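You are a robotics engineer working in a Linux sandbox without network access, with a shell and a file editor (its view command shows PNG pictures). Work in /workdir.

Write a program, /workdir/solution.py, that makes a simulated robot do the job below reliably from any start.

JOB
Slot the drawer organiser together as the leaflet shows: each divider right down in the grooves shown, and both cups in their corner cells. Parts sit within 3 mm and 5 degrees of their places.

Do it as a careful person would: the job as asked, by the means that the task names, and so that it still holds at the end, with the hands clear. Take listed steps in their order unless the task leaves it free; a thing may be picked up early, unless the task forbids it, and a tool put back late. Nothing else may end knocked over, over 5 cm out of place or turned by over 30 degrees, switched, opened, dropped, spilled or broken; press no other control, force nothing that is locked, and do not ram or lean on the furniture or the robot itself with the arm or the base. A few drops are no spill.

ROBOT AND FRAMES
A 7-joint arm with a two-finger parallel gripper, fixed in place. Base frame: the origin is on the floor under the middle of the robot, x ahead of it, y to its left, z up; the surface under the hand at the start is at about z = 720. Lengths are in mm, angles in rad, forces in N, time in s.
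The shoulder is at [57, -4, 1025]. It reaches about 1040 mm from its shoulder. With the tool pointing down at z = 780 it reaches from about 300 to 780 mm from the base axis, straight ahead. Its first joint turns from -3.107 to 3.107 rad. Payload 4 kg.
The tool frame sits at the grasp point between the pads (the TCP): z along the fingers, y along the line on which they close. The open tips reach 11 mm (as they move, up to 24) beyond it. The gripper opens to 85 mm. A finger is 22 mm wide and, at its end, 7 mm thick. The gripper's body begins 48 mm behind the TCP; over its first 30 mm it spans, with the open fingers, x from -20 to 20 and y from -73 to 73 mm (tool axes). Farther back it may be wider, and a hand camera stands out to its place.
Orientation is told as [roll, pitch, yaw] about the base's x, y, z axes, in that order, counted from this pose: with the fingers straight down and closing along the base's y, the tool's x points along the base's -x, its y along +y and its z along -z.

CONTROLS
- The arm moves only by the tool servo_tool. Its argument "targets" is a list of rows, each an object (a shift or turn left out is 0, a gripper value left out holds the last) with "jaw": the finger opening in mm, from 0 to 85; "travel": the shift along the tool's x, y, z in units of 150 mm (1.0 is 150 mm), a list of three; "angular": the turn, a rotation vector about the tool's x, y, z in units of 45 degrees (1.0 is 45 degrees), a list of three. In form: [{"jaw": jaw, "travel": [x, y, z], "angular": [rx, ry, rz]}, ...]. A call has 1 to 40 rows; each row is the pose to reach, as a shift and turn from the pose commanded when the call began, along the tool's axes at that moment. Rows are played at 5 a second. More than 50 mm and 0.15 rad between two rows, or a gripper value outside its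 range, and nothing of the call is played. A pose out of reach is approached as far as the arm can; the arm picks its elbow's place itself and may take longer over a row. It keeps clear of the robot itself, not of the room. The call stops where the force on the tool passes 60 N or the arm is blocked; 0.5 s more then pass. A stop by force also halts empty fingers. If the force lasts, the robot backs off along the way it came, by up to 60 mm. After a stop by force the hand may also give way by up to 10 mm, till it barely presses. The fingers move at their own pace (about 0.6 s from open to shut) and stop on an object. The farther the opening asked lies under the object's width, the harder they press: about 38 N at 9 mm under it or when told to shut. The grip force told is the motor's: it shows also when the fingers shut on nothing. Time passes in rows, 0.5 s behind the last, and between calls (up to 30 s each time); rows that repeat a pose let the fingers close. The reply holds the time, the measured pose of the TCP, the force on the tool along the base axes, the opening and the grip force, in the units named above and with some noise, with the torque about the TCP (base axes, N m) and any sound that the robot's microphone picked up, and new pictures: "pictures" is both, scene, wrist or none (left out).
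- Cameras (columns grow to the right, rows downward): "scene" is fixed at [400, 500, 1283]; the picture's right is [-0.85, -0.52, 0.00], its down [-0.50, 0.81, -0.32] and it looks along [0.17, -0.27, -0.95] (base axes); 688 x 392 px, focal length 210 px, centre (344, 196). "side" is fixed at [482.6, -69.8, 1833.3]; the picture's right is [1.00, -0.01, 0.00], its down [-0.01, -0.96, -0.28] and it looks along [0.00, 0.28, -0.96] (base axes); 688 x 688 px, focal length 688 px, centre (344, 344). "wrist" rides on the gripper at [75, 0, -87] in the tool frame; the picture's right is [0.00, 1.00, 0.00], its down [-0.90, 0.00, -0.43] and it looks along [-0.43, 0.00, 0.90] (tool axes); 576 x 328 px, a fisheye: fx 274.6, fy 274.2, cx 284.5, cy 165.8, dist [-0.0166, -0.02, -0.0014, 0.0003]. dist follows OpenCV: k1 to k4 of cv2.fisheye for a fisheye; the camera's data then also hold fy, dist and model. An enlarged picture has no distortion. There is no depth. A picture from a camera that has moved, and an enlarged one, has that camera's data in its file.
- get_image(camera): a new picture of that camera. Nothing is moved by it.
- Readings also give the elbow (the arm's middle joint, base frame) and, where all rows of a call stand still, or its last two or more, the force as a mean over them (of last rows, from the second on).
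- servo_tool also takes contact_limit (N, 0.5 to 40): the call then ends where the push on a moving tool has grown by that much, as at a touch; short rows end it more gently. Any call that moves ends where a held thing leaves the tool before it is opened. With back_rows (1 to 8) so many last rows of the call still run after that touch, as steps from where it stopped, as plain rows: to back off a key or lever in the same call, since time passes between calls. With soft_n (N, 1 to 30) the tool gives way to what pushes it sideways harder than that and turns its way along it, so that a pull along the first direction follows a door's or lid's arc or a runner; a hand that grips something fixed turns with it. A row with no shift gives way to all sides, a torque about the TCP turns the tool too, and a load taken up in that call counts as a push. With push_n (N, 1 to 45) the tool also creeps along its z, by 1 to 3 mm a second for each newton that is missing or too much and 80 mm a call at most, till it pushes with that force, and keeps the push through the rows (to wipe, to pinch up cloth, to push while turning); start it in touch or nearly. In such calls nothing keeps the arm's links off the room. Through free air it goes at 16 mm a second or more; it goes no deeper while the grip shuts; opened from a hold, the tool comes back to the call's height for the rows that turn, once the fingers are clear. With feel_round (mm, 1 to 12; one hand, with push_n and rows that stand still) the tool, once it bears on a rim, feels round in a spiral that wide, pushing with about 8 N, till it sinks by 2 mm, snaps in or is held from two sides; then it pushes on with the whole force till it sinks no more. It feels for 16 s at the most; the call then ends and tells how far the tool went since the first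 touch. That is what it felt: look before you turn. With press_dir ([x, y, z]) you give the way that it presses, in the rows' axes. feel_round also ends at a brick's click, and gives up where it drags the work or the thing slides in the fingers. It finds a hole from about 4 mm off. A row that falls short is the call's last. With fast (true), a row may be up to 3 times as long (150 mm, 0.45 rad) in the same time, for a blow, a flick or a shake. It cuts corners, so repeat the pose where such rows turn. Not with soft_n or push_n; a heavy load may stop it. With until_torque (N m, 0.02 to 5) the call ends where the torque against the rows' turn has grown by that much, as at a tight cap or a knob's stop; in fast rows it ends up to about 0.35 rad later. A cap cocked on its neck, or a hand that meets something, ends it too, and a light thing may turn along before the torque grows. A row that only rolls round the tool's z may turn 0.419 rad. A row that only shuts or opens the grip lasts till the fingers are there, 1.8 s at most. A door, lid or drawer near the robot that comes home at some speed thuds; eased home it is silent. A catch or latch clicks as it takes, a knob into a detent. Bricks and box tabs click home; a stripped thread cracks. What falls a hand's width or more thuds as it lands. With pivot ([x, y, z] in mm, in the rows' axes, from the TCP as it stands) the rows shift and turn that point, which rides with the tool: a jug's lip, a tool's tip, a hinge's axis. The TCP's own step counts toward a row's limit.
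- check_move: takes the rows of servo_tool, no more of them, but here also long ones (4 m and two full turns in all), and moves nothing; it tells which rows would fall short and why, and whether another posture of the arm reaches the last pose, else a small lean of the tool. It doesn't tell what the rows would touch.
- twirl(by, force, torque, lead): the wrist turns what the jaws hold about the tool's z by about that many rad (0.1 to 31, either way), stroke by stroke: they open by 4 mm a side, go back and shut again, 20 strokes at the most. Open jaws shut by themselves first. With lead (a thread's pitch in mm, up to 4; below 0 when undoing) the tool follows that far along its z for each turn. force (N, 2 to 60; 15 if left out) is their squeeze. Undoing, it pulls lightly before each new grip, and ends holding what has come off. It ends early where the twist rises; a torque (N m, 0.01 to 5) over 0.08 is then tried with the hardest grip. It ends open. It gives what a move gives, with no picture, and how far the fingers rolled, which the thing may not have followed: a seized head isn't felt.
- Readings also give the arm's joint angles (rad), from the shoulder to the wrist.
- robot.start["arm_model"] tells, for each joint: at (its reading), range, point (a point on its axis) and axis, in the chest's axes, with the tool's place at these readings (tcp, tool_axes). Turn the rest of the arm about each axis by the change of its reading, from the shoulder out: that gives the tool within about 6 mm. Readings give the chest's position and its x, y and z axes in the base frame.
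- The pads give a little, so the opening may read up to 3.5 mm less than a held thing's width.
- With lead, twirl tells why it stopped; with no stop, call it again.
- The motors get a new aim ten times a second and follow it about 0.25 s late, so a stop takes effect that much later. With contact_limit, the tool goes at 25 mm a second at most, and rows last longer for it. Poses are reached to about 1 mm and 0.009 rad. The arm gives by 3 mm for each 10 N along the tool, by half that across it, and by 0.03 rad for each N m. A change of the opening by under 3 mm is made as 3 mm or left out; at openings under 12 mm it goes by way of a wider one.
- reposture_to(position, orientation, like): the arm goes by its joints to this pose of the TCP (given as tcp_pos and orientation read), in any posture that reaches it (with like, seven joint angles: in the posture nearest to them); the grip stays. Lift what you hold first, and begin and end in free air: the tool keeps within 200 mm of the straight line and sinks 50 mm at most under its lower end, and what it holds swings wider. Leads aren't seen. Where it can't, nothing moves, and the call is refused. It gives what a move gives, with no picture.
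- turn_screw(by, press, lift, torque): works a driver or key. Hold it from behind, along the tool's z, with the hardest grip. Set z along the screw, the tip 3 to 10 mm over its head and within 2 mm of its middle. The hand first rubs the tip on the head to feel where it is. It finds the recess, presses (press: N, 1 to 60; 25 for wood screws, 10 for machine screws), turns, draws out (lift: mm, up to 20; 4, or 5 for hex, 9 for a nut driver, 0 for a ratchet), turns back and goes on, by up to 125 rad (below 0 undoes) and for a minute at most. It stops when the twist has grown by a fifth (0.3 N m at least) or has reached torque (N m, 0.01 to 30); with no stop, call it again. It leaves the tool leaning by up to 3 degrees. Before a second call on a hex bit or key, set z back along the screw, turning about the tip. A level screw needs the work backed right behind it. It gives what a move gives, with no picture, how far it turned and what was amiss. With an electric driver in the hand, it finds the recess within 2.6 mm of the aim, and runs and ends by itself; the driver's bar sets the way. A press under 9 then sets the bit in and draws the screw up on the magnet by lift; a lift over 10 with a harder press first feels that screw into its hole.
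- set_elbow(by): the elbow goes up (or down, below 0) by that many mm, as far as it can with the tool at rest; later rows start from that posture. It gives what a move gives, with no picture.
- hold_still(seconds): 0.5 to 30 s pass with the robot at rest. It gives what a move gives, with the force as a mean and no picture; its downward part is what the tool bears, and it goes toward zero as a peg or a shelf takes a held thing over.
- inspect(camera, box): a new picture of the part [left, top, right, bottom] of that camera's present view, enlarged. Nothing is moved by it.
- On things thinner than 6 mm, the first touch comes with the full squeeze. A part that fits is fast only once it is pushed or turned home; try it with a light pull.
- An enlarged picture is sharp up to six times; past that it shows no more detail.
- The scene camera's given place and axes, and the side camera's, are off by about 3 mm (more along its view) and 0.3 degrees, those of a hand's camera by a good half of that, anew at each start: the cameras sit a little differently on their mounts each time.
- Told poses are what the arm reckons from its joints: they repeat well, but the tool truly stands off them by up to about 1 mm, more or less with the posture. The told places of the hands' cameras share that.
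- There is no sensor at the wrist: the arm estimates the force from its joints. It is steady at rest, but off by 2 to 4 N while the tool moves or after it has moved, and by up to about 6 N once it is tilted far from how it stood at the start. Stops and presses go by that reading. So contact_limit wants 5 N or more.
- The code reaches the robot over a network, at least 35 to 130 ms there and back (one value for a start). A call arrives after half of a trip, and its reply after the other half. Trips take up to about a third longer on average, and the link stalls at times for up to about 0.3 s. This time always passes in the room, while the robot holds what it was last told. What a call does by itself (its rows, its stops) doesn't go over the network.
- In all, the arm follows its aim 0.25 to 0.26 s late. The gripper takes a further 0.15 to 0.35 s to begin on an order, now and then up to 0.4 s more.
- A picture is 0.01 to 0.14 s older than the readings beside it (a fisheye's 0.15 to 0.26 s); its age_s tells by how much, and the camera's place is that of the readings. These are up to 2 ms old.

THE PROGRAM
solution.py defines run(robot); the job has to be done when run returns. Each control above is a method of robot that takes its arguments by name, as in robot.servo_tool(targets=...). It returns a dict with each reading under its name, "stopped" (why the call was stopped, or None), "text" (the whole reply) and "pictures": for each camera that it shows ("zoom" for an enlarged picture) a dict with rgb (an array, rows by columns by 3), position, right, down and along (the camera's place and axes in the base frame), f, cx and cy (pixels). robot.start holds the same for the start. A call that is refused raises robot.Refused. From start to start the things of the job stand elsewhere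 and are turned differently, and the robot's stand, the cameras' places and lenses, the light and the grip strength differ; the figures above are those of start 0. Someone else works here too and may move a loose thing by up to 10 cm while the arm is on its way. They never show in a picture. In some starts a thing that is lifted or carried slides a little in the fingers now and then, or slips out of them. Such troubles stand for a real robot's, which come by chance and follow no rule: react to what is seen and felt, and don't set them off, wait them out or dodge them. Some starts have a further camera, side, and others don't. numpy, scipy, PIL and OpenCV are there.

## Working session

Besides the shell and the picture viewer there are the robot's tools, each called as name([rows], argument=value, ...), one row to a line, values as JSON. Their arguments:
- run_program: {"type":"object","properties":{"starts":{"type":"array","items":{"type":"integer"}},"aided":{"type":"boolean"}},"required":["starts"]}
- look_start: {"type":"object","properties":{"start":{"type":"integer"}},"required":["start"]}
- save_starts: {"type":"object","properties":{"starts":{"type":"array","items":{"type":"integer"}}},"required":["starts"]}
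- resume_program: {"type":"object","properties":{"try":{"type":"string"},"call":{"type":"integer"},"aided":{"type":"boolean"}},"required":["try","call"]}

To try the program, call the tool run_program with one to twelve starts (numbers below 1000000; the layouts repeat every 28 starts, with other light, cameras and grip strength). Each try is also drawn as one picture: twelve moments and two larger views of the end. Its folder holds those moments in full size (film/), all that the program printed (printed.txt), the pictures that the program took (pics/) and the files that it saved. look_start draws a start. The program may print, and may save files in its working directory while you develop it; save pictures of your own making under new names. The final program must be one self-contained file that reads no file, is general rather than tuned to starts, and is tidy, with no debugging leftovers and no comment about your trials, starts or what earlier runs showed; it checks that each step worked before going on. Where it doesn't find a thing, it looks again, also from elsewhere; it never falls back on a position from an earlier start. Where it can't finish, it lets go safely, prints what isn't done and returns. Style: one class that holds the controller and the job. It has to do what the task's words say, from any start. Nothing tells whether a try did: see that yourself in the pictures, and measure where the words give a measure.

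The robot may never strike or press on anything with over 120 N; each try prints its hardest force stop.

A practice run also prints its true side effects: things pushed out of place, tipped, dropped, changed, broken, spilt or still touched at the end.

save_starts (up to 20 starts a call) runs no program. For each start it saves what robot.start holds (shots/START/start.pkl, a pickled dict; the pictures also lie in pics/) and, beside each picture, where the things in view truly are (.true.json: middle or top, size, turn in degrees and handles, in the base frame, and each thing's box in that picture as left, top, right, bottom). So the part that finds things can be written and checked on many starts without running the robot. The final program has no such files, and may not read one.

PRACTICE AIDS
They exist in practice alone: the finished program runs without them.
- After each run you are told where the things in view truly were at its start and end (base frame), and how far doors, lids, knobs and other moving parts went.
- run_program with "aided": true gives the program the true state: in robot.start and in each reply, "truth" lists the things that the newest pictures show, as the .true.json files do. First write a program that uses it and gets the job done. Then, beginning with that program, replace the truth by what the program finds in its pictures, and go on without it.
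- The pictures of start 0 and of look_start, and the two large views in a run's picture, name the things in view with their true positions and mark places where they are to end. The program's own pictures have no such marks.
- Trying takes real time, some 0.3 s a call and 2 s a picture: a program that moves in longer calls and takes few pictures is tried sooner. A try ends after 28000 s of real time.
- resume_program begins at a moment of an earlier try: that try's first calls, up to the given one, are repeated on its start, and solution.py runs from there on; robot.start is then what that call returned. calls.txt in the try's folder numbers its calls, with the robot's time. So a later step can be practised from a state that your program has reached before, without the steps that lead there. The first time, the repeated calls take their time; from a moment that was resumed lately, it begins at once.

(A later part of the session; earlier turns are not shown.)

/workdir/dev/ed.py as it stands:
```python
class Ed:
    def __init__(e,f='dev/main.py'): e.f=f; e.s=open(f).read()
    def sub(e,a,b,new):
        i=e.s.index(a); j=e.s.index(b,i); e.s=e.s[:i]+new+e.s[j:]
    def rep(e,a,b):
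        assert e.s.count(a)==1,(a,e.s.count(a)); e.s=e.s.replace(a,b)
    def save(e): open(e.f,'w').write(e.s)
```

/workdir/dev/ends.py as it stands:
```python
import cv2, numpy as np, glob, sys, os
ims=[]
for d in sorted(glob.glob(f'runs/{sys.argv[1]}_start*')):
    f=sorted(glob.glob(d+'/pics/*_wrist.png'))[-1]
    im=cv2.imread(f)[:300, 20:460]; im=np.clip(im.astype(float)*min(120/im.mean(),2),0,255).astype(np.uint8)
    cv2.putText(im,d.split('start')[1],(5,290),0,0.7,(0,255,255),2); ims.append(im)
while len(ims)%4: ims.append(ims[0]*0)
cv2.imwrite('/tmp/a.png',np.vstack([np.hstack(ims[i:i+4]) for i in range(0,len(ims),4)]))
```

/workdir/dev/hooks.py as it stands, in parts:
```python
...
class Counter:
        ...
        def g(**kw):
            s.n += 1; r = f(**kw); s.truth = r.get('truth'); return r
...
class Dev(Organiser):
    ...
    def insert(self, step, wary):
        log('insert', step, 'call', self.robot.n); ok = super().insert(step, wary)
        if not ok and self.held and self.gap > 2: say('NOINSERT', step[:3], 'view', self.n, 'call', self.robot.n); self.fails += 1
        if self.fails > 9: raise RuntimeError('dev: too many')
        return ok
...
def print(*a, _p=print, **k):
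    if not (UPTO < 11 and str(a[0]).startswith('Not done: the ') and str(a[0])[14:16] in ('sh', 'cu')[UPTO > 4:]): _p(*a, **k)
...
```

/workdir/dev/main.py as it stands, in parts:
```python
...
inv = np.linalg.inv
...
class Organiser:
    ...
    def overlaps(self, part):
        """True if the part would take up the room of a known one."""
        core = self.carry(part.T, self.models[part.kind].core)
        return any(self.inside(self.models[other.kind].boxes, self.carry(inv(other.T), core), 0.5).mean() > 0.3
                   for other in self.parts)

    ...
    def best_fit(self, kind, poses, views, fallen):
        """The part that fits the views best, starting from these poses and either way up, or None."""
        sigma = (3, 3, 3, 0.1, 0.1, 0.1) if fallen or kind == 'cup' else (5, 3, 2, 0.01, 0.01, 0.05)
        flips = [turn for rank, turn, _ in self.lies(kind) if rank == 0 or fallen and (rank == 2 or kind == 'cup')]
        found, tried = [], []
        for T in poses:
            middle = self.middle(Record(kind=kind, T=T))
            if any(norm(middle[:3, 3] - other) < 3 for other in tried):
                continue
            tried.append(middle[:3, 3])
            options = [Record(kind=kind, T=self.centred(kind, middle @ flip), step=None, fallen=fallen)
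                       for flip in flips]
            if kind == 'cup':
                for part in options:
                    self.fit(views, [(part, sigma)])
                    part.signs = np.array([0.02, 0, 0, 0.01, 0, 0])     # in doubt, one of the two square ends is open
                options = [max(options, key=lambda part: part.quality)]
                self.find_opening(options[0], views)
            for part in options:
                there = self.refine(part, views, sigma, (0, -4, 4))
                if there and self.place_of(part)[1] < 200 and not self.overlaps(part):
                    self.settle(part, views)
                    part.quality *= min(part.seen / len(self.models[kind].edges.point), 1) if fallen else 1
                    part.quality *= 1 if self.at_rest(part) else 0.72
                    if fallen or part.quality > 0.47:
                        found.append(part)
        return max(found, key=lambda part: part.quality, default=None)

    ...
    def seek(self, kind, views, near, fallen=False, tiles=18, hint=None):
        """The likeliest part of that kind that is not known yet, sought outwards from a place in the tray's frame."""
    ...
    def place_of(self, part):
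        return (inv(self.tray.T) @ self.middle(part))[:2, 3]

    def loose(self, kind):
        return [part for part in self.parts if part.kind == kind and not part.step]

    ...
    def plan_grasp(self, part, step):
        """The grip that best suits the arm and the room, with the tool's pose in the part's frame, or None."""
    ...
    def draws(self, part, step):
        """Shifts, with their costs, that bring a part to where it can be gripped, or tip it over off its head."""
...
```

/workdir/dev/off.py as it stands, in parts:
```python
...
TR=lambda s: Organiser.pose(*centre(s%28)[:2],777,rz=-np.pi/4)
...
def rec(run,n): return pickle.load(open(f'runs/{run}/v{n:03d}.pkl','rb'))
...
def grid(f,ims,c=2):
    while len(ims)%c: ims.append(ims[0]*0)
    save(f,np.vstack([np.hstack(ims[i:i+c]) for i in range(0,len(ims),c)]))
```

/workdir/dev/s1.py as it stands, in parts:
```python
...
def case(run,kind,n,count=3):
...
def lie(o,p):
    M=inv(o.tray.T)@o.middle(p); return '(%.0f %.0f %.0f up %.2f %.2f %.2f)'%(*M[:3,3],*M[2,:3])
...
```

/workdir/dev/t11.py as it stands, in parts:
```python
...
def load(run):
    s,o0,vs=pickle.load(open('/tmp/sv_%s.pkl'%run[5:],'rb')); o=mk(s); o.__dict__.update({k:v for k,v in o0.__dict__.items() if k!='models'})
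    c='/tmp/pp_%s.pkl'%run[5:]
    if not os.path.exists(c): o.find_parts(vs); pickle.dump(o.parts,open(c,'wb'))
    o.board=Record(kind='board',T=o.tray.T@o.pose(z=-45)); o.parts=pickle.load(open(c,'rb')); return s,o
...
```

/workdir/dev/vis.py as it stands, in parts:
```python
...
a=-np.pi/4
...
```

run_program(starts=[218,219,220,221,222,223,224,225], aided=true)

```text
start 218: the program ran to its end; ended at 765 s after 347 calls; force stops 0; side effects: none; picture: runs/034_start218/film.png
truly, at the start (base frame, mm): long divider middle [404.0, 276.0, 752.0], turned -45.0 degrees; cross divider middle [337.0, 532.0, 752.0], turned -45.0 degrees; square cup middle [307.0, 669.0, 759.0], turned 76.0 degrees; long divider middle [616.0, 491.0, 740.0], turned 137.0 degrees; cross divider middle [660.0, 210.0, 752.0], turned -45.0 degrees; square cup middle [865.0, 147.0, 753.0], turned 38.0 degrees; short divider middle [343.0, 612.0, 752.0], turned -45.0 degrees; short divider middle [262.0, 530.0, 752.0], turned -45.0 degrees; short divider middle [739.0, 216.0, 752.0], turned -45.0 degrees; short divider middle [658.0, 134.0, 752.0], turned -45.0 degrees; short divider middle [697.0, 95.0, 752.0], turned -45.0 degrees; bamboo drawer tray middle [499.0, 371.0, 754.0], turned -45.0 degrees; organiser kit board middle [499.0, 371.0, 732.0], turned -45.0 degrees
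truly, at the end (base frame, mm): long divider middle [476.0, 349.0, 757.0], turned -45.0 degrees; cross divider middle [578.0, 293.0, 757.0], turned -45.0 degrees; square cup middle [647.0, 318.0, 764.0], turned -45.0 degrees; long divider middle [523.0, 395.0, 757.0], turned -45.0 degrees; cross divider middle [535.0, 337.0, 757.0], turned -45.0 degrees; square cup middle [555.0, 225.0, 764.0], turned -45.0 degrees; short divider middle [465.0, 500.0, 757.0], turned -45.0 degrees; short divider middle [503.0, 461.0, 757.0], turned -45.0 degrees; short divider middle [542.0, 422.0, 757.0], turned -45.0 degrees; short divider middle [457.0, 414.0, 757.0], turned -45.0 degrees; short divider middle [372.0, 407.0, 757.0], turned -45.0 degrees; bamboo drawer tray middle [499.0, 372.0, 754.0], turned -45.0 degrees; organiser kit board middle [499.0, 371.0, 732.0], turned -45.0 degrees; organiser leaflet middle [743.0, 595.0, 853.0], turned -53.0 degrees
truly, parts that move: vice handle turns from 0 (shut) to 4900 (open) degrees: 0 at the start, 0 to 0 on the way, 0 at the end; vice jaw slides from -2 (shut) to 55 (open) mm: -2 at the start, -2 to -2 on the way, -2 at the end
DROP ('cross', 50.2, 0) call 67
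seek cross v23 (123 -2 20 up -0.00 0.00 1.00) q 0.84 25s
seek cross v26 (123 -1 20 up -0.00 0.00 1.00) q 0.81 41s
DROP ('short', -115, -66.2) call 215
seek short v66 (299 -57 -35 up -0.01 0.90 0.44) q 0.88 12s
seek short v69 (299 -57 -35 up -0.00 -0.90 -0.44) q 0.82 18s
setdown short (-217 -10 -25 up 0.00 0.00 1.00) call 242
DROP ('cup', 143.1, 66) call 273
seek cup v81 (-84 69 23 up -0.50 0.54 0.68) q 0.92 31s
seek cup v84 (-84 69 23 up -0.50 0.54 0.68) q 0.87 35s
setdown cup (-249 -1 -18 up -0.00 0.00 1.00) call 320
tilts [('short', 180)]
placed 11 views 97 real 808

start 219: the program ran to its end; ended at 1359 s after 434 calls; force stops 0; side effects: none; picture: runs/034_start219/film.png
truly, at the start (base frame, mm): long divider middle [404.0, 135.0, 752.0], turned -45.0 degrees; cross divider middle [337.0, 391.0, 752.0], turned -45.0 degrees; square cup middle [300.0, 563.0, 759.0], turned -111.0 degrees; long divider middle [593.0, 325.0, 752.0], turned -45.0 degrees; cross divider middle [660.0, 69.0, 752.0], turned -45.0 degrees; square cup middle [872.0, 10.0, 752.0], turned 41.0 degrees; short divider middle [343.0, 470.0, 752.0], turned -45.0 degrees; short divider middle [262.0, 389.0, 752.0], turned -45.0 degrees; short divider middle [739.0, 74.0, 752.0], turned -45.0 degrees; short divider middle [658.0, -7.0, 752.0], turned -45.0 degrees; short divider middle [697.0, -46.0, 752.0], turned -45.0 degrees; bamboo drawer tray middle [499.0, 230.0, 754.0], turned -45.0 degrees; organiser kit board middle [499.0, 230.0, 732.0], turned -45.0 degrees
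truly, at the end (base frame, mm): long divider middle [476.0, 208.0, 757.0], turned -45.0 degrees; cross divider middle [578.0, 152.0, 757.0], turned -45.0 degrees; square cup middle [648.0, 177.0, 764.0], turned -135.0 degrees; long divider middle [523.0, 254.0, 757.0], turned -45.0 degrees; cross divider middle [535.0, 195.0, 757.0], turned -45.0 degrees; square cup middle [953.0, 79.0, 746.0], turned 168.0 degrees; short divider middle [465.0, 359.0, 757.0], turned -45.0 degrees; short divider middle [504.0, 320.0, 757.0], turned -45.0 degrees; short divider middle [543.0, 281.0, 757.0], turned -45.0 degrees; short divider middle [457.0, 274.0, 757.0], turned 135.0 degrees; short divider middle [372.0, 266.0, 757.0], turned -45.0 degrees; orange t-shirt middle [866.0, -191.0, 764.0], its own corners (two of the hem, then the upper outer ends) [[805.0, -263.0, 723.0], [860.0, -171.0, 722.0], [900.0, -339.0, 732.0], [775.0, -198.0, 721.0]], the middle of its top edge [966.0, -136.0, 725.0], 12% lying open
truly, parts that move: vice handle turns from 0 (shut) to 4900 (open) degrees: 0 at the start, 0 to 0 on the way, 0 at the end; vice jaw slides from -2 (shut) to 55 (open) mm: -2 at the start, -2 to -2 on the way, -2 at the end
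DROP ('cross', 112.1, 0) call 87
seek cross v29 (-36 1 21 up -0.01 -0.02 1.00) q 0.67 269s
seek cross v32 (-36 2 20 up -0.00 -0.00 1.00) q 0.64 41s
SLID 35 cross 0.83 3.4
NOINSERT ('cross', 112.1, 0) view 35 call 110
DROP ('short', -60, 0) call 213
seek short v67 (77 -27 3 up 0.00 1.00 -0.00) q 0.82 8s
seek short v70 (77 -26 3 up 0.00 -1.00 -0.00) q 0.77 16s
setdown short (-239 -8 -25 up 0.00 0.00 -1.00) call 240
NOINSERT ('short', -60, 0) view 77 call 258
DROP ('cup', 143.1, -66) call 335
setdown cup (-243 -6 -18 up 0.00 0.00 1.00) call 335
FOLLOW 98 [0.0 0.0 0.0 | 0.0 -0.0 0.00] 0.34
seek cup v99 (183 194 23 up -0.46 -0.89 0.02) q 0.33 130s
seek cup v102 None 36s
seek cup v105 (162 59 -24 up 0.61 0.17 -0.77) q 0.08 173s
seek cup v108 (144 62 -18 up 0.28 -0.96 -0.01) q 0.27 56s
seek cup v111 (-196 -265 -24 up -0.43 -0.90 0.04) q 0.41 157s
seek cup v114 None 46s
seek cup v117 (-535 -60 67 up -0.81 0.38 -0.45) q 0.21 91s
seek cup v120 None 40s
seek cup v123 (-548 56 32 up -0.70 0.66 -0.28) q 0.06 142s
seek cup v126 (-643 174 -8 up 0.11 0.72 -0.69) q 0.25 30s
seek cup v129 (138 81 -13 up 0.33 0.33 0.88) q 0.34 116s
seek cup v132 None 44s
seek cup v135 (394 -226 -29 up -0.16 0.98 -0.14) q 0.41 145s
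seek cup v138 None 59s
Stopped: no cup was found.
Not done: the cup part at 143, -66 mm in the tray.
tilts [('squar', 90), ('short', 180)]
placed 10 views 138 real 2381

start 220: the program ran to its end; ended at 935 s after 394 calls; force stops 0; side effects: none; picture: runs/034_start220/film.png
truly, at the start (base frame, mm): long divider middle [333.0, 206.0, 752.0], turned -45.0 degrees; cross divider middle [267.0, 462.0, 752.0], turned -45.0 degrees; square cup middle [261.0, 616.0, 759.0], turned -148.0 degrees; long divider middle [523.0, 395.0, 752.0], turned -45.0 degrees; cross divider middle [589.0, 139.0, 752.0], turned -45.0 degrees; square cup middle [748.0, 82.0, 759.0], turned -49.0 degrees; short divider middle [272.0, 541.0, 752.0], turned -45.0 degrees; short divider middle [191.0, 460.0, 752.0], turned -45.0 degrees; short divider middle [668.0, 145.0, 752.0], turned -45.0 degrees; short divider middle [587.0, 64.0, 752.0], turned -45.0 degrees; short divider middle [626.0, 25.0, 752.0], turned -45.0 degrees; bamboo drawer tray middle [428.0, 300.0, 754.0], turned -45.0 degrees; organiser kit board middle [428.0, 300.0, 732.0], turned -45.0 degrees
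truly, at the end (base frame, mm): long divider middle [405.0, 278.0, 757.0], turned -45.0 degrees; cross divider middle [508.0, 223.0, 757.0], turned -45.0 degrees; square cup middle [483.0, 154.0, 764.0], turned -135.0 degrees; long divider middle [451.0, 325.0, 757.0], turned -45.0 degrees; cross divider middle [464.0, 266.0, 757.0], turned -45.0 degrees; square cup middle [577.0, 247.0, 764.0], turned 135.0 degrees; short divider middle [394.0, 430.0, 757.0], turned -45.0 degrees; short divider middle [433.0, 391.0, 757.0], turned -45.0 degrees; short divider middle [472.0, 352.0, 757.0], turned -45.0 degrees; short divider middle [386.0, 345.0, 757.0], turned -44.0 degrees; short divider middle [300.0, 336.0, 757.0], turned -45.0 degrees; bamboo drawer tray middle [428.0, 301.0, 754.0], turned -45.0 degrees; organiser kit board middle [428.0, 301.0, 732.0], turned -45.0 degrees; organiser leaflet middle [721.0, 450.0, 853.0], turned -30.0 degrees
truly, parts that move: vice handle turns from 0 (shut) to 4900 (open) degrees: 0 at the start, 0 to 0 on the way, 0 at the end; vice jaw slides from -2 (shut) to 55 (open) mm: -2 at the start, -2 to -2 on the way, -2 at the end
DROP ('long', 0, 33) call 46
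seek long v17 (0 110 -17 up 0.01 0.01 1.00) q 0.84 21s
seek long v20 (-0 110 -17 up 0.00 0.00 1.00) q 0.79 96s
setdown long (-53 -12 20 up 0.00 0.00 1.00) call 73
SLID 43 short 0.92 -1.9
NOINSERT ('short', -115, 66.2) view 43 call 146
DROP ('short', -60, 66.2) call 181
seek short v55 (-272 -51 -14 up 0.01 0.01 -1.00) q 0.85 7s
seek short v58 (-272 -51 -13 up 0.01 -0.01 1.00) q 0.83 22s
DROP ('cup', 143.1, 66) call 288
seek cup v86 (211 54 -8 up -0.99 -0.01 -0.13) q 0.97 10s
seek cup v89 (211 54 -8 up -0.99 -0.01 -0.13) q 0.94 15s
setdown cup (150 -7 27 up -0.00 -0.00 1.00) call 315
FORGET cup (150 -7 27 up -0.00 -0.00 1.00) view 92 call 319
NOPICK ('cup', 143.1, 66) 92
seek cup v95 (141 1 23 up 0.23 -0.51 -0.83) q 0.94 9s
seek cup v98 (141 1 23 up -0.22 0.51 -0.83) q 0.94 16s
SLID 100 cup 1.00 0.0
setdown cup (110 -26 27 up 0.00 0.00 1.00) call 347
tilts []
placed 11 views 111 real 975

start 221: the program ran to its end; ended at 834 s after 345 calls; force stops 0; side effects: none; picture: runs/034_start221/film.png
truly, at the start (base frame, mm): long divider middle [439.0, 170.0, 752.0], turned -45.0 degrees; cross divider middle [373.0, 426.0, 752.0], turned -45.0 degrees; square cup middle [376.0, 584.0, 759.0], turned -61.0 degrees; long divider middle [629.0, 360.0, 752.0], turned -45.0 degrees; cross divider middle [695.0, 104.0, 752.0], turned -45.0 degrees; square cup middle [860.0, 71.0, 759.0], turned 28.0 degrees; short divider middle [378.0, 506.0, 752.0], turned -45.0 degrees; short divider middle [297.0, 424.0, 752.0], turned -45.0 degrees; short divider middle [774.0, 110.0, 752.0], turned -45.0 degrees; short divider middle [693.0, 28.0, 752.0], turned -45.0 degrees; short divider middle [732.0, -11.0, 752.0], turned -45.0 degrees
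truly, at the end (base frame, mm): long divider middle [512.0, 243.0, 757.0], turned -45.0 degrees; cross divider middle [615.0, 187.0, 757.0], turned -45.0 degrees; square cup middle [683.0, 212.0, 764.0], turned -45.0 degrees; long divider middle [558.0, 289.0, 757.0], turned -45.0 degrees; cross divider middle [571.0, 230.0, 757.0], turned -45.0 degrees; square cup middle [590.0, 118.0, 764.0], turned 45.0 degrees; short divider middle [500.0, 394.0, 757.0], turned -45.0 degrees; short divider middle [539.0, 355.0, 757.0], turned -45.0 degrees; short divider middle [578.0, 316.0, 757.0], turned -45.0 degrees; short divider middle [493.0, 308.0, 757.0], turned -45.0 degrees; short divider middle [407.0, 300.0, 757.0], turned -44.0 degrees; bamboo drawer tray middle [535.0, 265.0, 754.0], turned -45.0 degrees; organiser kit board middle [534.0, 265.0, 732.0], turned -45.0 degrees; organiser leaflet middle [722.0, 501.0, 853.0], turned -44.0 degrees
truly, parts that move: vice handle turns from 0 (shut) to 4900 (open) degrees: 0 at the start, 0 to 0 on the way, 0 at the end; vice jaw slides from -2 (shut) to 55 (open) mm: -2 at the start, -2 to -2 on the way, -2 at the end
DROP ('long', 0, -33) call 24
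seek long v11 (-24 -117 -26 up 0.00 0.09 -1.00) q 0.71 372s
seek long v14 (1 -118 -25 up -0.00 -0.00 1.00) q 0.70 34s
setdown long (-84 -17 20 up -0.00 -0.00 1.00) call 51
DROP ('short', -115, 66.2) call 144
seek short v44 (-259 58 -25 up -0.00 -0.00 -1.00) q 0.83 3s
seek short v47 (-259 58 -25 up -0.00 -0.00 -1.00) q 0.82 8s
DROP ('cup', 143.1, 66) call 272
seek cup v81 (-39 65 22 up -0.57 -0.50 0.66) q 0.90 38s
seek cup v84 (-39 65 22 up -0.50 0.57 0.65) q 0.85 19s
setdown cup (-245 -4 -18 up 0.00 0.00 1.00) call 319
tilts []
placed 11 views 97 real 1096

start 222: the program ran to its end; ended at 875 s after 367 calls; force stops 0; side effects: none; picture: runs/034_start222/film.png
truly, at the start (base frame, mm): long divider middle [368.0, 241.0, 752.0], turned -45.0 degrees; cross divider middle [302.0, 497.0, 752.0], turned -45.0 degrees; square cup middle [284.0, 680.0, 759.0], turned 132.0 degrees; long divider middle [558.0, 431.0, 752.0], turned -45.0 degrees; cross divider middle [624.0, 175.0, 752.0], turned -45.0 degrees; square cup middle [802.0, 96.0, 755.0], turned 82.0 degrees; short divider middle [308.0, 576.0, 752.0], turned -45.0 degrees; short divider middle [226.0, 495.0, 752.0], turned -45.0 degrees; short divider middle [704.0, 180.0, 752.0], turned -45.0 degrees; short divider middle [622.0, 99.0, 752.0], turned -45.0 degrees; short divider middle [661.0, 60.0, 752.0], turned -45.0 degrees; bamboo drawer tray middle [463.0, 336.0, 754.0], turned -45.0 degrees; organiser kit board middle [463.0, 336.0, 732.0], turned -45.0 degrees
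truly, at the end (base frame, mm): long divider middle [441.0, 313.0, 757.0], turned -45.0 degrees; cross divider middle [544.0, 257.0, 757.0], turned -45.0 degrees; square cup middle [613.0, 282.0, 764.0], turned 135.0 degrees; long divider middle [488.0, 360.0, 757.0], turned -45.0 degrees; cross divider middle [500.0, 302.0, 757.0], turned 135.0 degrees; square cup middle [519.0, 189.0, 764.0], turned 135.0 degrees; short divider middle [430.0, 464.0, 757.0], turned -45.0 degrees; short divider middle [469.0, 425.0, 757.0], turned -45.0 degrees; short divider middle [508.0, 386.0, 757.0], turned -45.0 degrees; short divider middle [423.0, 379.0, 757.0], turned -45.0 degrees; short divider middle [337.0, 371.0, 757.0], turned -45.0 degrees; bamboo drawer tray middle [464.0, 336.0, 754.0], turned -45.0 degrees; organiser kit board middle [463.0, 336.0, 732.0], turned -45.0 degrees; organiser leaflet middle [681.0, 582.0, 853.0], turned -48.0 degrees
truly, parts that move: vice handle turns from 0 (shut) to 4900 (open) degrees: 0 at the start, 0 to 0 on the way, 0 at the end; vice jaw slides from -2 (shut) to 55 (open) mm: -2 at the start, -2 to -2 on the way, -2 at the end
DROP ('cross', 50.2, 0) call 66
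seek cross v23 (190 -2 -20 up 0.00 0.00 1.00) q 0.63 223s
seek cross v26 (190 -1 -18 up 0.01 0.01 1.00) q 0.77 31s
setdown cross (-310 41 -25 up 0.00 0.00 1.00) call 95
NOINSERT ('short', -115, 66.2) view 46 call 153
DROP ('short', -115, -66.2) call 251
seek short v76 (297 -65 -25 up -0.00 -0.00 -1.00) q 0.82 4s
seek short v79 (296 -65 -25 up 0.00 0.00 -1.00) q 0.80 8s
DROP ('cup', 143.1, 66) call 294
seek cup v89 (-336 112 -18 up 0.00 0.00 1.00) q 0.89 12s
seek cup v92 (-336 112 -18 up 0.00 -0.00 1.00) q 0.81 27s
setdown cup (-247 1 -18 up -0.00 0.00 1.00) call 341
tilts []
placed 11 views 105 real 1067

start 223: the program ran to its end; ended at 785 s after 343 calls; force stops 0; side effects: none; picture: runs/034_start223/film.png
truly, at the start (base frame, mm): long divider middle [368.0, 241.0, 752.0], turned -45.0 degrees; cross divider middle [302.0, 497.0, 752.0], turned -45.0 degrees; square cup middle [248.0, 658.0, 759.0], turned -3.0 degrees; long divider middle [558.0, 431.0, 752.0], turned -45.0 degrees; cross divider middle [624.0, 175.0, 752.0], turned -45.0 degrees; square cup middle [785.0, 158.0, 759.0], turned 25.0 degrees; short divider middle [308.0, 576.0, 752.0], turned -45.0 degrees; short divider middle [226.0, 495.0, 752.0], turned -45.0 degrees; short divider middle [704.0, 180.0, 752.0], turned -45.0 degrees; short divider middle [622.0, 99.0, 752.0], turned -45.0 degrees; short divider middle [661.0, 60.0, 752.0], turned -45.0 degrees; bamboo drawer tray middle [463.0, 336.0, 754.0], turned -45.0 degrees; organiser kit board middle [463.0, 336.0, 732.0], turned -45.0 degrees
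truly, at the end (base frame, mm): long divider middle [441.0, 313.0, 757.0], turned -45.0 degrees; cross divider middle [544.0, 257.0, 757.0], turned -45.0 degrees; square cup middle [520.0, 189.0, 764.0], turned -45.0 degrees; long divider middle [488.0, 360.0, 757.0], turned -45.0 degrees; cross divider middle [500.0, 301.0, 757.0], turned -45.0 degrees; square cup middle [614.0, 283.0, 764.0], turned 45.0 degrees; short divider middle [430.0, 464.0, 757.0], turned -45.0 degrees; short divider middle [469.0, 425.0, 757.0], turned -45.0 degrees; short divider middle [508.0, 386.0, 757.0], turned -45.0 degrees; short divider middle [422.0, 379.0, 757.0], turned -45.0 degrees; short divider middle [337.0, 371.0, 757.0], turned -45.0 degrees; bamboo drawer tray middle [464.0, 336.0, 754.0], turned -45.0 degrees; organiser kit board middle [463.0, 336.0, 732.0], turned -45.0 degrees; organiser leaflet middle [688.0, 525.0, 853.0], turned -40.0 degrees
truly, parts that move: vice handle turns from 0 (shut) to 4900 (open) degrees: 0 at the start, 0 to 0 on the way, 0 at the end; vice jaw slides from -2 (shut) to 55 (open) mm: -2 at the start, -2 to -2 on the way, -2 at the end
DROP ('long', 0, 33) call 45
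seek long v17 (2 130 -28 up -0.00 -1.00 -0.02) q 0.75 520s
seek long v20 (2 130 -28 up -0.00 -1.00 -0.02) q 0.73 34s
setdown long (-53 -14 5 up 0.00 -1.00 0.00) call 72
setdown long (-2 -16 20 up -0.00 -0.00 1.00) call 86
DROP ('short', -115, -66.2) call 243
seek short v70 (306 -55 -25 up -0.00 -0.00 -1.00) q 0.81 6s
seek short v73 (306 -55 -25 up 0.00 0.00 -1.00) q 0.85 12s
DROP ('cup', 143.1, 66) call 286
seek cup v83 (335 99 -18 up 0.00 -0.00 1.00) q 0.81 11s
seek cup v86 (335 99 -18 up 0.00 -0.00 1.00) q 0.81 18s
tilts []
placed 11 views 97 real 1127

start 224: the program ran to its end; ended at 741 s after 331 calls; force stops 0; side effects: none; picture: runs/034_start224/film.png
truly, at the start (base frame, mm): long divider middle [439.0, 100.0, 752.0], turned -45.0 degrees; cross divider middle [373.0, 356.0, 752.0], turned -45.0 degrees; square cup middle [290.0, 550.0, 752.0], turned -63.0 degrees; long divider middle [629.0, 289.0, 752.0], turned -45.0 degrees; cross divider middle [695.0, 33.0, 752.0], turned -45.0 degrees; square cup middle [867.0, 16.0, 759.0], turned 126.0 degrees; short divider middle [378.0, 435.0, 752.0], turned -45.0 degrees; short divider middle [297.0, 354.0, 752.0], turned -45.0 degrees; short divider middle [774.0, 39.0, 752.0], turned -45.0 degrees; short divider middle [693.0, -42.0, 752.0], turned -45.0 degrees; short divider middle [732.0, -81.0, 752.0], turned -45.0 degrees; bamboo drawer tray middle [534.0, 194.0, 754.0], turned -45.0 degrees; organiser kit board middle [534.0, 194.0, 732.0], turned -45.0 degrees
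truly, at the end (base frame, mm): long divider middle [512.0, 172.0, 757.0], turned -45.0 degrees; cross divider middle [614.0, 116.0, 757.0], turned -45.0 degrees; square cup middle [684.0, 141.0, 764.0], turned -45.0 degrees; long divider middle [558.0, 218.0, 757.0], turned -45.0 degrees; cross divider middle [571.0, 160.0, 757.0], turned -45.0 degrees; square cup middle [591.0, 48.0, 764.0], turned 135.0 degrees; short divider middle [501.0, 323.0, 757.0], turned -45.0 degrees; short divider middle [540.0, 284.0, 757.0], turned -45.0 degrees; short divider middle [578.0, 245.0, 757.0], turned -45.0 degrees; short divider middle [493.0, 238.0, 757.0], turned -45.0 degrees; short divider middle [407.0, 230.0, 757.0], turned -45.0 degrees; bamboo drawer tray middle [535.0, 195.0, 754.0], turned -45.0 degrees; organiser kit board middle [534.0, 195.0, 732.0], turned -45.0 degrees; organiser leaflet middle [817.0, 371.0, 853.0], turned -46.0 degrees
truly, parts that move: vice handle turns from 0 (shut) to 4900 (open) degrees: 0 at the start, 0 to 0 on the way, 0 at the end; vice jaw slides from -2 (shut) to 55 (open) mm: -2 at the start, -2 to -2 on the way, -2 at the end
DROP ('cross', 112.1, 0) call 87
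seek cross v29 (-167 0 20 up 0.00 -0.00 1.00) q 0.65 240s
seek cross v32 (-167 -1 20 up -0.01 0.03 1.00) q 0.64 33s
DROP ('short', -115, 66.2) call 130
seek short v42 (-272 59 -14 up 0.01 -0.02 -1.00) q 0.86 10s
seek short v45 (-272 59 -13 up 0.00 0.01 1.00) q 0.81 21s
DROP ('cup', 143.1, -66) call 277
setdown cup (-255 2 -18 up 0.00 0.00 1.00) call 277
seek cup v83 (360 107 -18 up -0.00 0.00 1.00) q 0.79 7s
seek cup v86 (359 107 -18 up 0.00 0.00 1.00) q 0.74 17s
setdown cup (-246 11 -18 up 0.00 0.00 1.00) call 304
tilts []
placed 11 views 95 real 864

start 225: the program ran to its end; ended at 716 s after 331 calls; force stops 0; side effects: none; picture: runs/034_start225/film.png
truly, at the start (base frame, mm): long divider middle [368.0, 241.0, 752.0], turned -45.0 degrees; cross divider middle [302.0, 497.0, 752.0], turned -45.0 degrees; square cup middle [285.0, 653.0, 759.0], turned 108.0 degrees; long divider middle [558.0, 431.0, 752.0], turned -45.0 degrees; cross divider middle [624.0, 175.0, 752.0], turned -45.0 degrees; square cup middle [750.0, 134.0, 759.0], turned -45.0 degrees; short divider middle [308.0, 576.0, 752.0], turned -45.0 degrees; short divider middle [226.0, 495.0, 752.0], turned -45.0 degrees; short divider middle [704.0, 180.0, 752.0], turned -45.0 degrees; short divider middle [622.0, 99.0, 752.0], turned -45.0 degrees; short divider middle [661.0, 60.0, 752.0], turned -45.0 degrees; bamboo drawer tray middle [463.0, 336.0, 754.0], turned -45.0 degrees; organiser kit board middle [463.0, 336.0, 732.0], turned -45.0 degrees; organiser leaflet middle [704.0, 540.0, 853.0], turned -46.0 degrees
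truly, at the end (base frame, mm): long divider middle [441.0, 313.0, 757.0], turned -45.0 degrees; cross divider middle [543.0, 257.0, 757.0], turned -45.0 degrees; square cup middle [519.0, 189.0, 764.0], turned 45.0 degrees; long divider middle [488.0, 360.0, 757.0], turned -45.0 degrees; cross divider middle [500.0, 301.0, 757.0], turned -45.0 degrees; square cup middle [613.0, 282.0, 764.0], turned -135.0 degrees; short divider middle [430.0, 464.0, 757.0], turned -45.0 degrees; short divider middle [469.0, 425.0, 757.0], turned -45.0 degrees; short divider middle [508.0, 386.0, 757.0], turned -45.0 degrees; short divider middle [422.0, 379.0, 757.0], turned -45.0 degrees; short divider middle [337.0, 371.0, 757.0], turned -45.0 degrees; bamboo drawer tray middle [464.0, 336.0, 754.0], turned -45.0 degrees; organiser kit board middle [463.0, 336.0, 732.0], turned -45.0 degrees; organiser leaflet middle [704.0, 540.0, 853.0], turned -46.0 degrees
truly, parts that move: vice handle turns from 0 (shut) to 4900 (open) degrees: 0 at the start, 0 to 0 on the way, 0 at the end; vice jaw slides from -2 (shut) to 55 (open) mm: -2 at the start, -2 to -2 on the way, -2 at the end
DROP ('cross', 112.1, 0) call 87
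seek cross v29 (40 -1 20 up -0.02 0.01 1.00) q 0.83 36s
seek cross v32 (39 -1 20 up -0.01 0.01 1.00) q 0.79 64s
DROP ('short', -60, 66.2) call 151
seek short v48 (-275 -55 -13 up 0.02 0.00 1.00) q 0.86 12s
seek short v51 (-275 -54 -13 up -0.02 0.01 -1.00) q 0.81 18s
DROP ('cup', 143.1, 66) call 258
seek cup v79 (230 3 -19 up -0.00 -1.00 0.00) q 0.87 15s
seek cup v82 (230 3 -19 up 0.00 -1.00 0.00) q 0.88 40s
SLID 84 cup 1.00 -0.0
setdown cup (239 -9 -18 up -0.00 -0.00 1.00) call 285
tilts []
placed 11 views 95 real 762
```

```bash
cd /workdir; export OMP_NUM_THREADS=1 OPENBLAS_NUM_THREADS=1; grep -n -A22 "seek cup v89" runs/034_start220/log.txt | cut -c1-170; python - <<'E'
import sys; sys.path.insert(0,'dev')
from off import *
ims=[]
for run,n in [('034_start220',k) for k in (90,91,92)]+[('034_start219',k) for k in (97,98,99)]:
    d=rec(run,n); im=np.asarray(d['pic']['rgb']).copy(); cv2.putText(im,'%s %d'%(run[-3:],n),(5,20),0,0.7,(0,255,255),2); ims.append(im)
    print(n,[(np.round((inv(d['tray'].T)@np.r_[t['centre'],1])[:3]).tolist(),t.get('tilt')) for t in d['truth'] if 'cup' in t['name']])
grid('/tmp/a.png',ims,3)
E
```

```text
260:seek cup v89 (211 54 -8 up -0.99 -0.01 -0.13) q 0.94 15s
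261-pick ('cup', 143.1, 66, 0) call 301
262-    plan cup (211 54 -8 up -0.99 -0.01 -0.13) cost 11.6 left 1 w 52 tilt 25 0s
263-  view 90 call 303 tool [195.0 54.7 59.4 | -38.8 1.0 171.25] trayq 0.96/273 drift [0.8 0.2 0.9 | -0.0 0.0 0.03]
264-    refine cup True q 0.96/301 col 0.95 [184.3 55.8 -11.8 | -133.3 4.7 116.03] 
265-    opening (211 54 -8 up -0.99 -0.01 -0.14) [ 0.02  0.    0.   -0.01  0.   -0.97] view 90
266-    plan cup (211 54 -8 up -0.99 -0.01 -0.14) cost 11.9 left 1 w 52 tilt 26 0s
267-    play 304 2 {} stop: None F [-0.7, 1.1, 1.0] gap 82.5 err [-0.1 1.4 1.2 | -0.1 -0.4 -0.02] q [ 0.8  0.8  0.4  1.5  0.2  0.8 -1.5]
268-    play 305 13 {'contact_limit': 10} stop: None F [-0.5, 2.3, 1.2] gap 82.5 err [0.5 1.1 0.5 | -0.2 0.1 -0.12] q 
269-    play 306 3 {} stop: None F [-1.1, 2.0, 1.1] gap 51.6 err [0.0 1.2 1.0 | -0.2 0.1 -0.12] q [ 0.8  0.9  0.4  1.5  0.2  0.7 -1.5]
270-  picked True 51.6 [-18.6 0.0 12.9 | -0.0 71.9 0.00]
271-  view 91 call 311 tool [165.2 -14.6 70.9 | 91.7 -23.0 126.08] trayq 0.65/1069 drift [0.3 -1.0 -1.3 | -0.0 -0.1 -0.09]
272-    refine cup True q 0.95/224 col 0.50 [150.8 -6.5 85.5 | 1.3 -0.2 151.59] [-19.2 0.5 12.6 | 0.0 71.2 0.65]
273-    hold True change [-0.1 0.5 0.6 | 0.4 -0.6 -0.50] now [-19.2 0.5 12.6 | 0.0 71.2 0.65]
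274-    play 313 6 {'contact_limit': 8} stop: stopped in row 6: the force on the tool  F [0.9, 0.9, 1.9] gap 51.6 err [-3.1 -0.1 -1.4 | 0.0 -0.1 0.06] q 
275-setdown cup (150 -7 27 up -0.00 -0.00 1.00) call 315
276-pick ('cup', 143.1, 66, 0) call 315
277-  view 92 call 319 tool [149.2 -7.2 113.4 | -0.1 -0.4 -117.86] trayq 0.82/1042 drift [-0.0 0.6 -0.4 | -0.0 -0.0 0.02]
278-    refine cup False q 0.30/314 col 0.38 [150.2 -6.7 54.0 | 0.0 0.0 152.07] 
279-FORGET cup (150 -7 27 up -0.00 -0.00 1.00) view 92 call 319
280-  picked False 82.8 [-19.2 0.5 12.6 | 0.0 71.2 0.65]
281-NOPICK ('cup', 143.1, 66) 92
282-  view 93 call 321 tool [150.4 -66.3 189.5 | 0.5 -0.1 -0.23] trayq 0.58/548 drift [-0.5 -0.9 -0.7 | 0.0 -0.0 0.01]
90 [([-342.0, 105.0, -18.0], 0), ([210.0, 54.0, -8.0], 82)]
91 [([-342.0, 105.0, -18.0], 0), ([150.0, -6.0, 58.0], 179)]
92 [([-342.0, 105.0, -18.0], 0), ([140.0, 2.0, 23.0], 146)]
97 [([143.0, 68.0, -13.0], 0), ([428.0, 214.0, -31.0], 90)]
98 [([143.0, 68.0, -13.0], 0), ([428.0, 214.0, -31.0], 90)]
99 [([143.0, 68.0, -13.0], 0), ([428.0, 214.0, -31.0], 90)]
```

View /tmp/a.png

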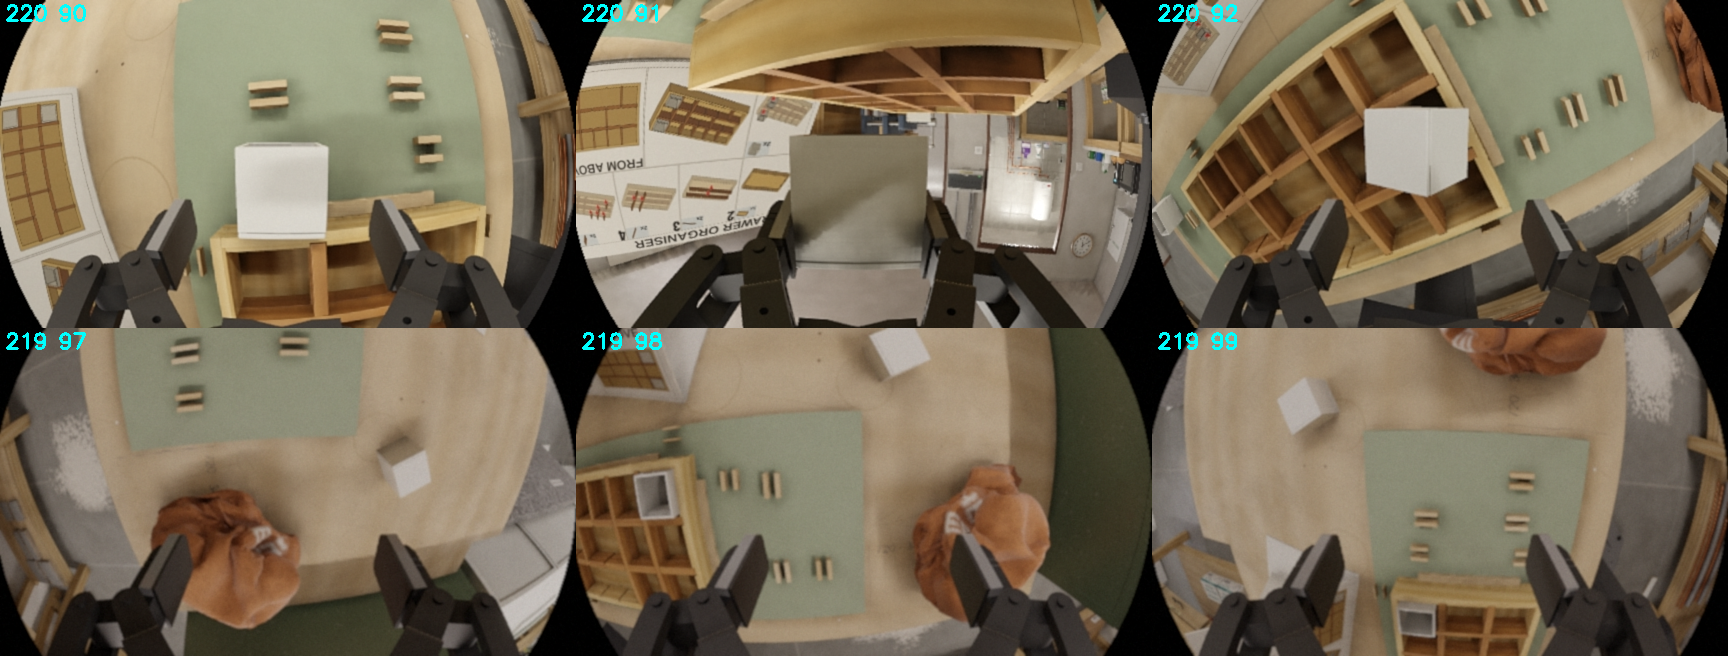

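```bash
cd /workdir; export OMP_NUM_THREADS=1 OPENBLAS_NUM_THREADS=1; python - <<'E'
import sys,json,glob; sys.path.insert(0,'dev')
from off import *
seen=set()
for s in range(28):
    for f in glob.glob(f'shots/{s}/pics/*.true.json')+glob.glob(f'shots/{s}/*.true.json'):
        d=json.load(open(f)); d=d if isinstance(d,list) else d.get('things',d)
        for t in d:
            if 'leaflet' in t['name'] and s not in seen:
                seen.add(s); c=(inv(TR(s))@np.r_[t['centre'],1])[:3]; print(s,c.round(),t.get('size'),t.get('yaw',t.get('turn')),end=' | ')
E
```

```text
13 [  5. 343.  76.] [420.0, 193.0, 265.0] -52.0 | 24 [102. 313.  76.] [420.0, 193.0, 265.0] -30.0 | 
```

```bash
cd /workdir; export OMP_NUM_THREADS=1 OPENBLAS_NUM_THREADS=1; python - <<'E'
import sys; sys.path.insert(0,'dev')
from ed import Ed
e=Ed('dev/main.py')
e.rep("if there and self.place_of(part)[1] < 200 and not self.overlaps(part):","if there and not self.on_leaflet(part) and not self.overlaps(part):")
e.rep('''    def loose(self, kind):
''','''    def on_leaflet(self, part):
        """True behind the board, where the leaflet stands with its pictures of the parts."""
        x, y = self.place_of(part)
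        return y > 200 and abs(x) < 340

    def loose(self, kind):
''')
e.save()
E
cat > /tmp/t.py <<'E'
import sys; sys.path.insert(0,'dev')
from s1 import *
o,vs,near,tr=case('034_start219','cup',97); t=time.time()
p=o.seek('cup',vs,near,True,tiles=6); print(tr.round(),near.round(),p and (lie(o,p),p.quality,p.signs),time.time()-t)
if p:
    o.parts.append(p); g=o.plan_grasp(p,o.PLAN[10]); print(g and (g.cost,g.turns_left,(p.T@g.T)[:3,2]))
    if not g: print(len(o.draws(p,o.PLAN[10])))
E
python /tmp/t.py
```

```text
[428. 214. -31.] [352.  36.] ('(428 214 -31 up 1.00 -0.00 0.00)', np.float64(0.8110888108379327), array([ 0.02,  0.  , -0.09, -0.08, -0.37,  0.  ])) 57.23027205467224
(np.float64(24.930563095521507), 2, array([ 0.61, -0.21, -0.77]))
```

```bash
cd /workdir; cp dev/main.py dev/main_v12.py; cp dev/main.py solution.py; python -m py_compile solution.py && awk 'length>120' solution.py | wc -l
```

```text
0
```

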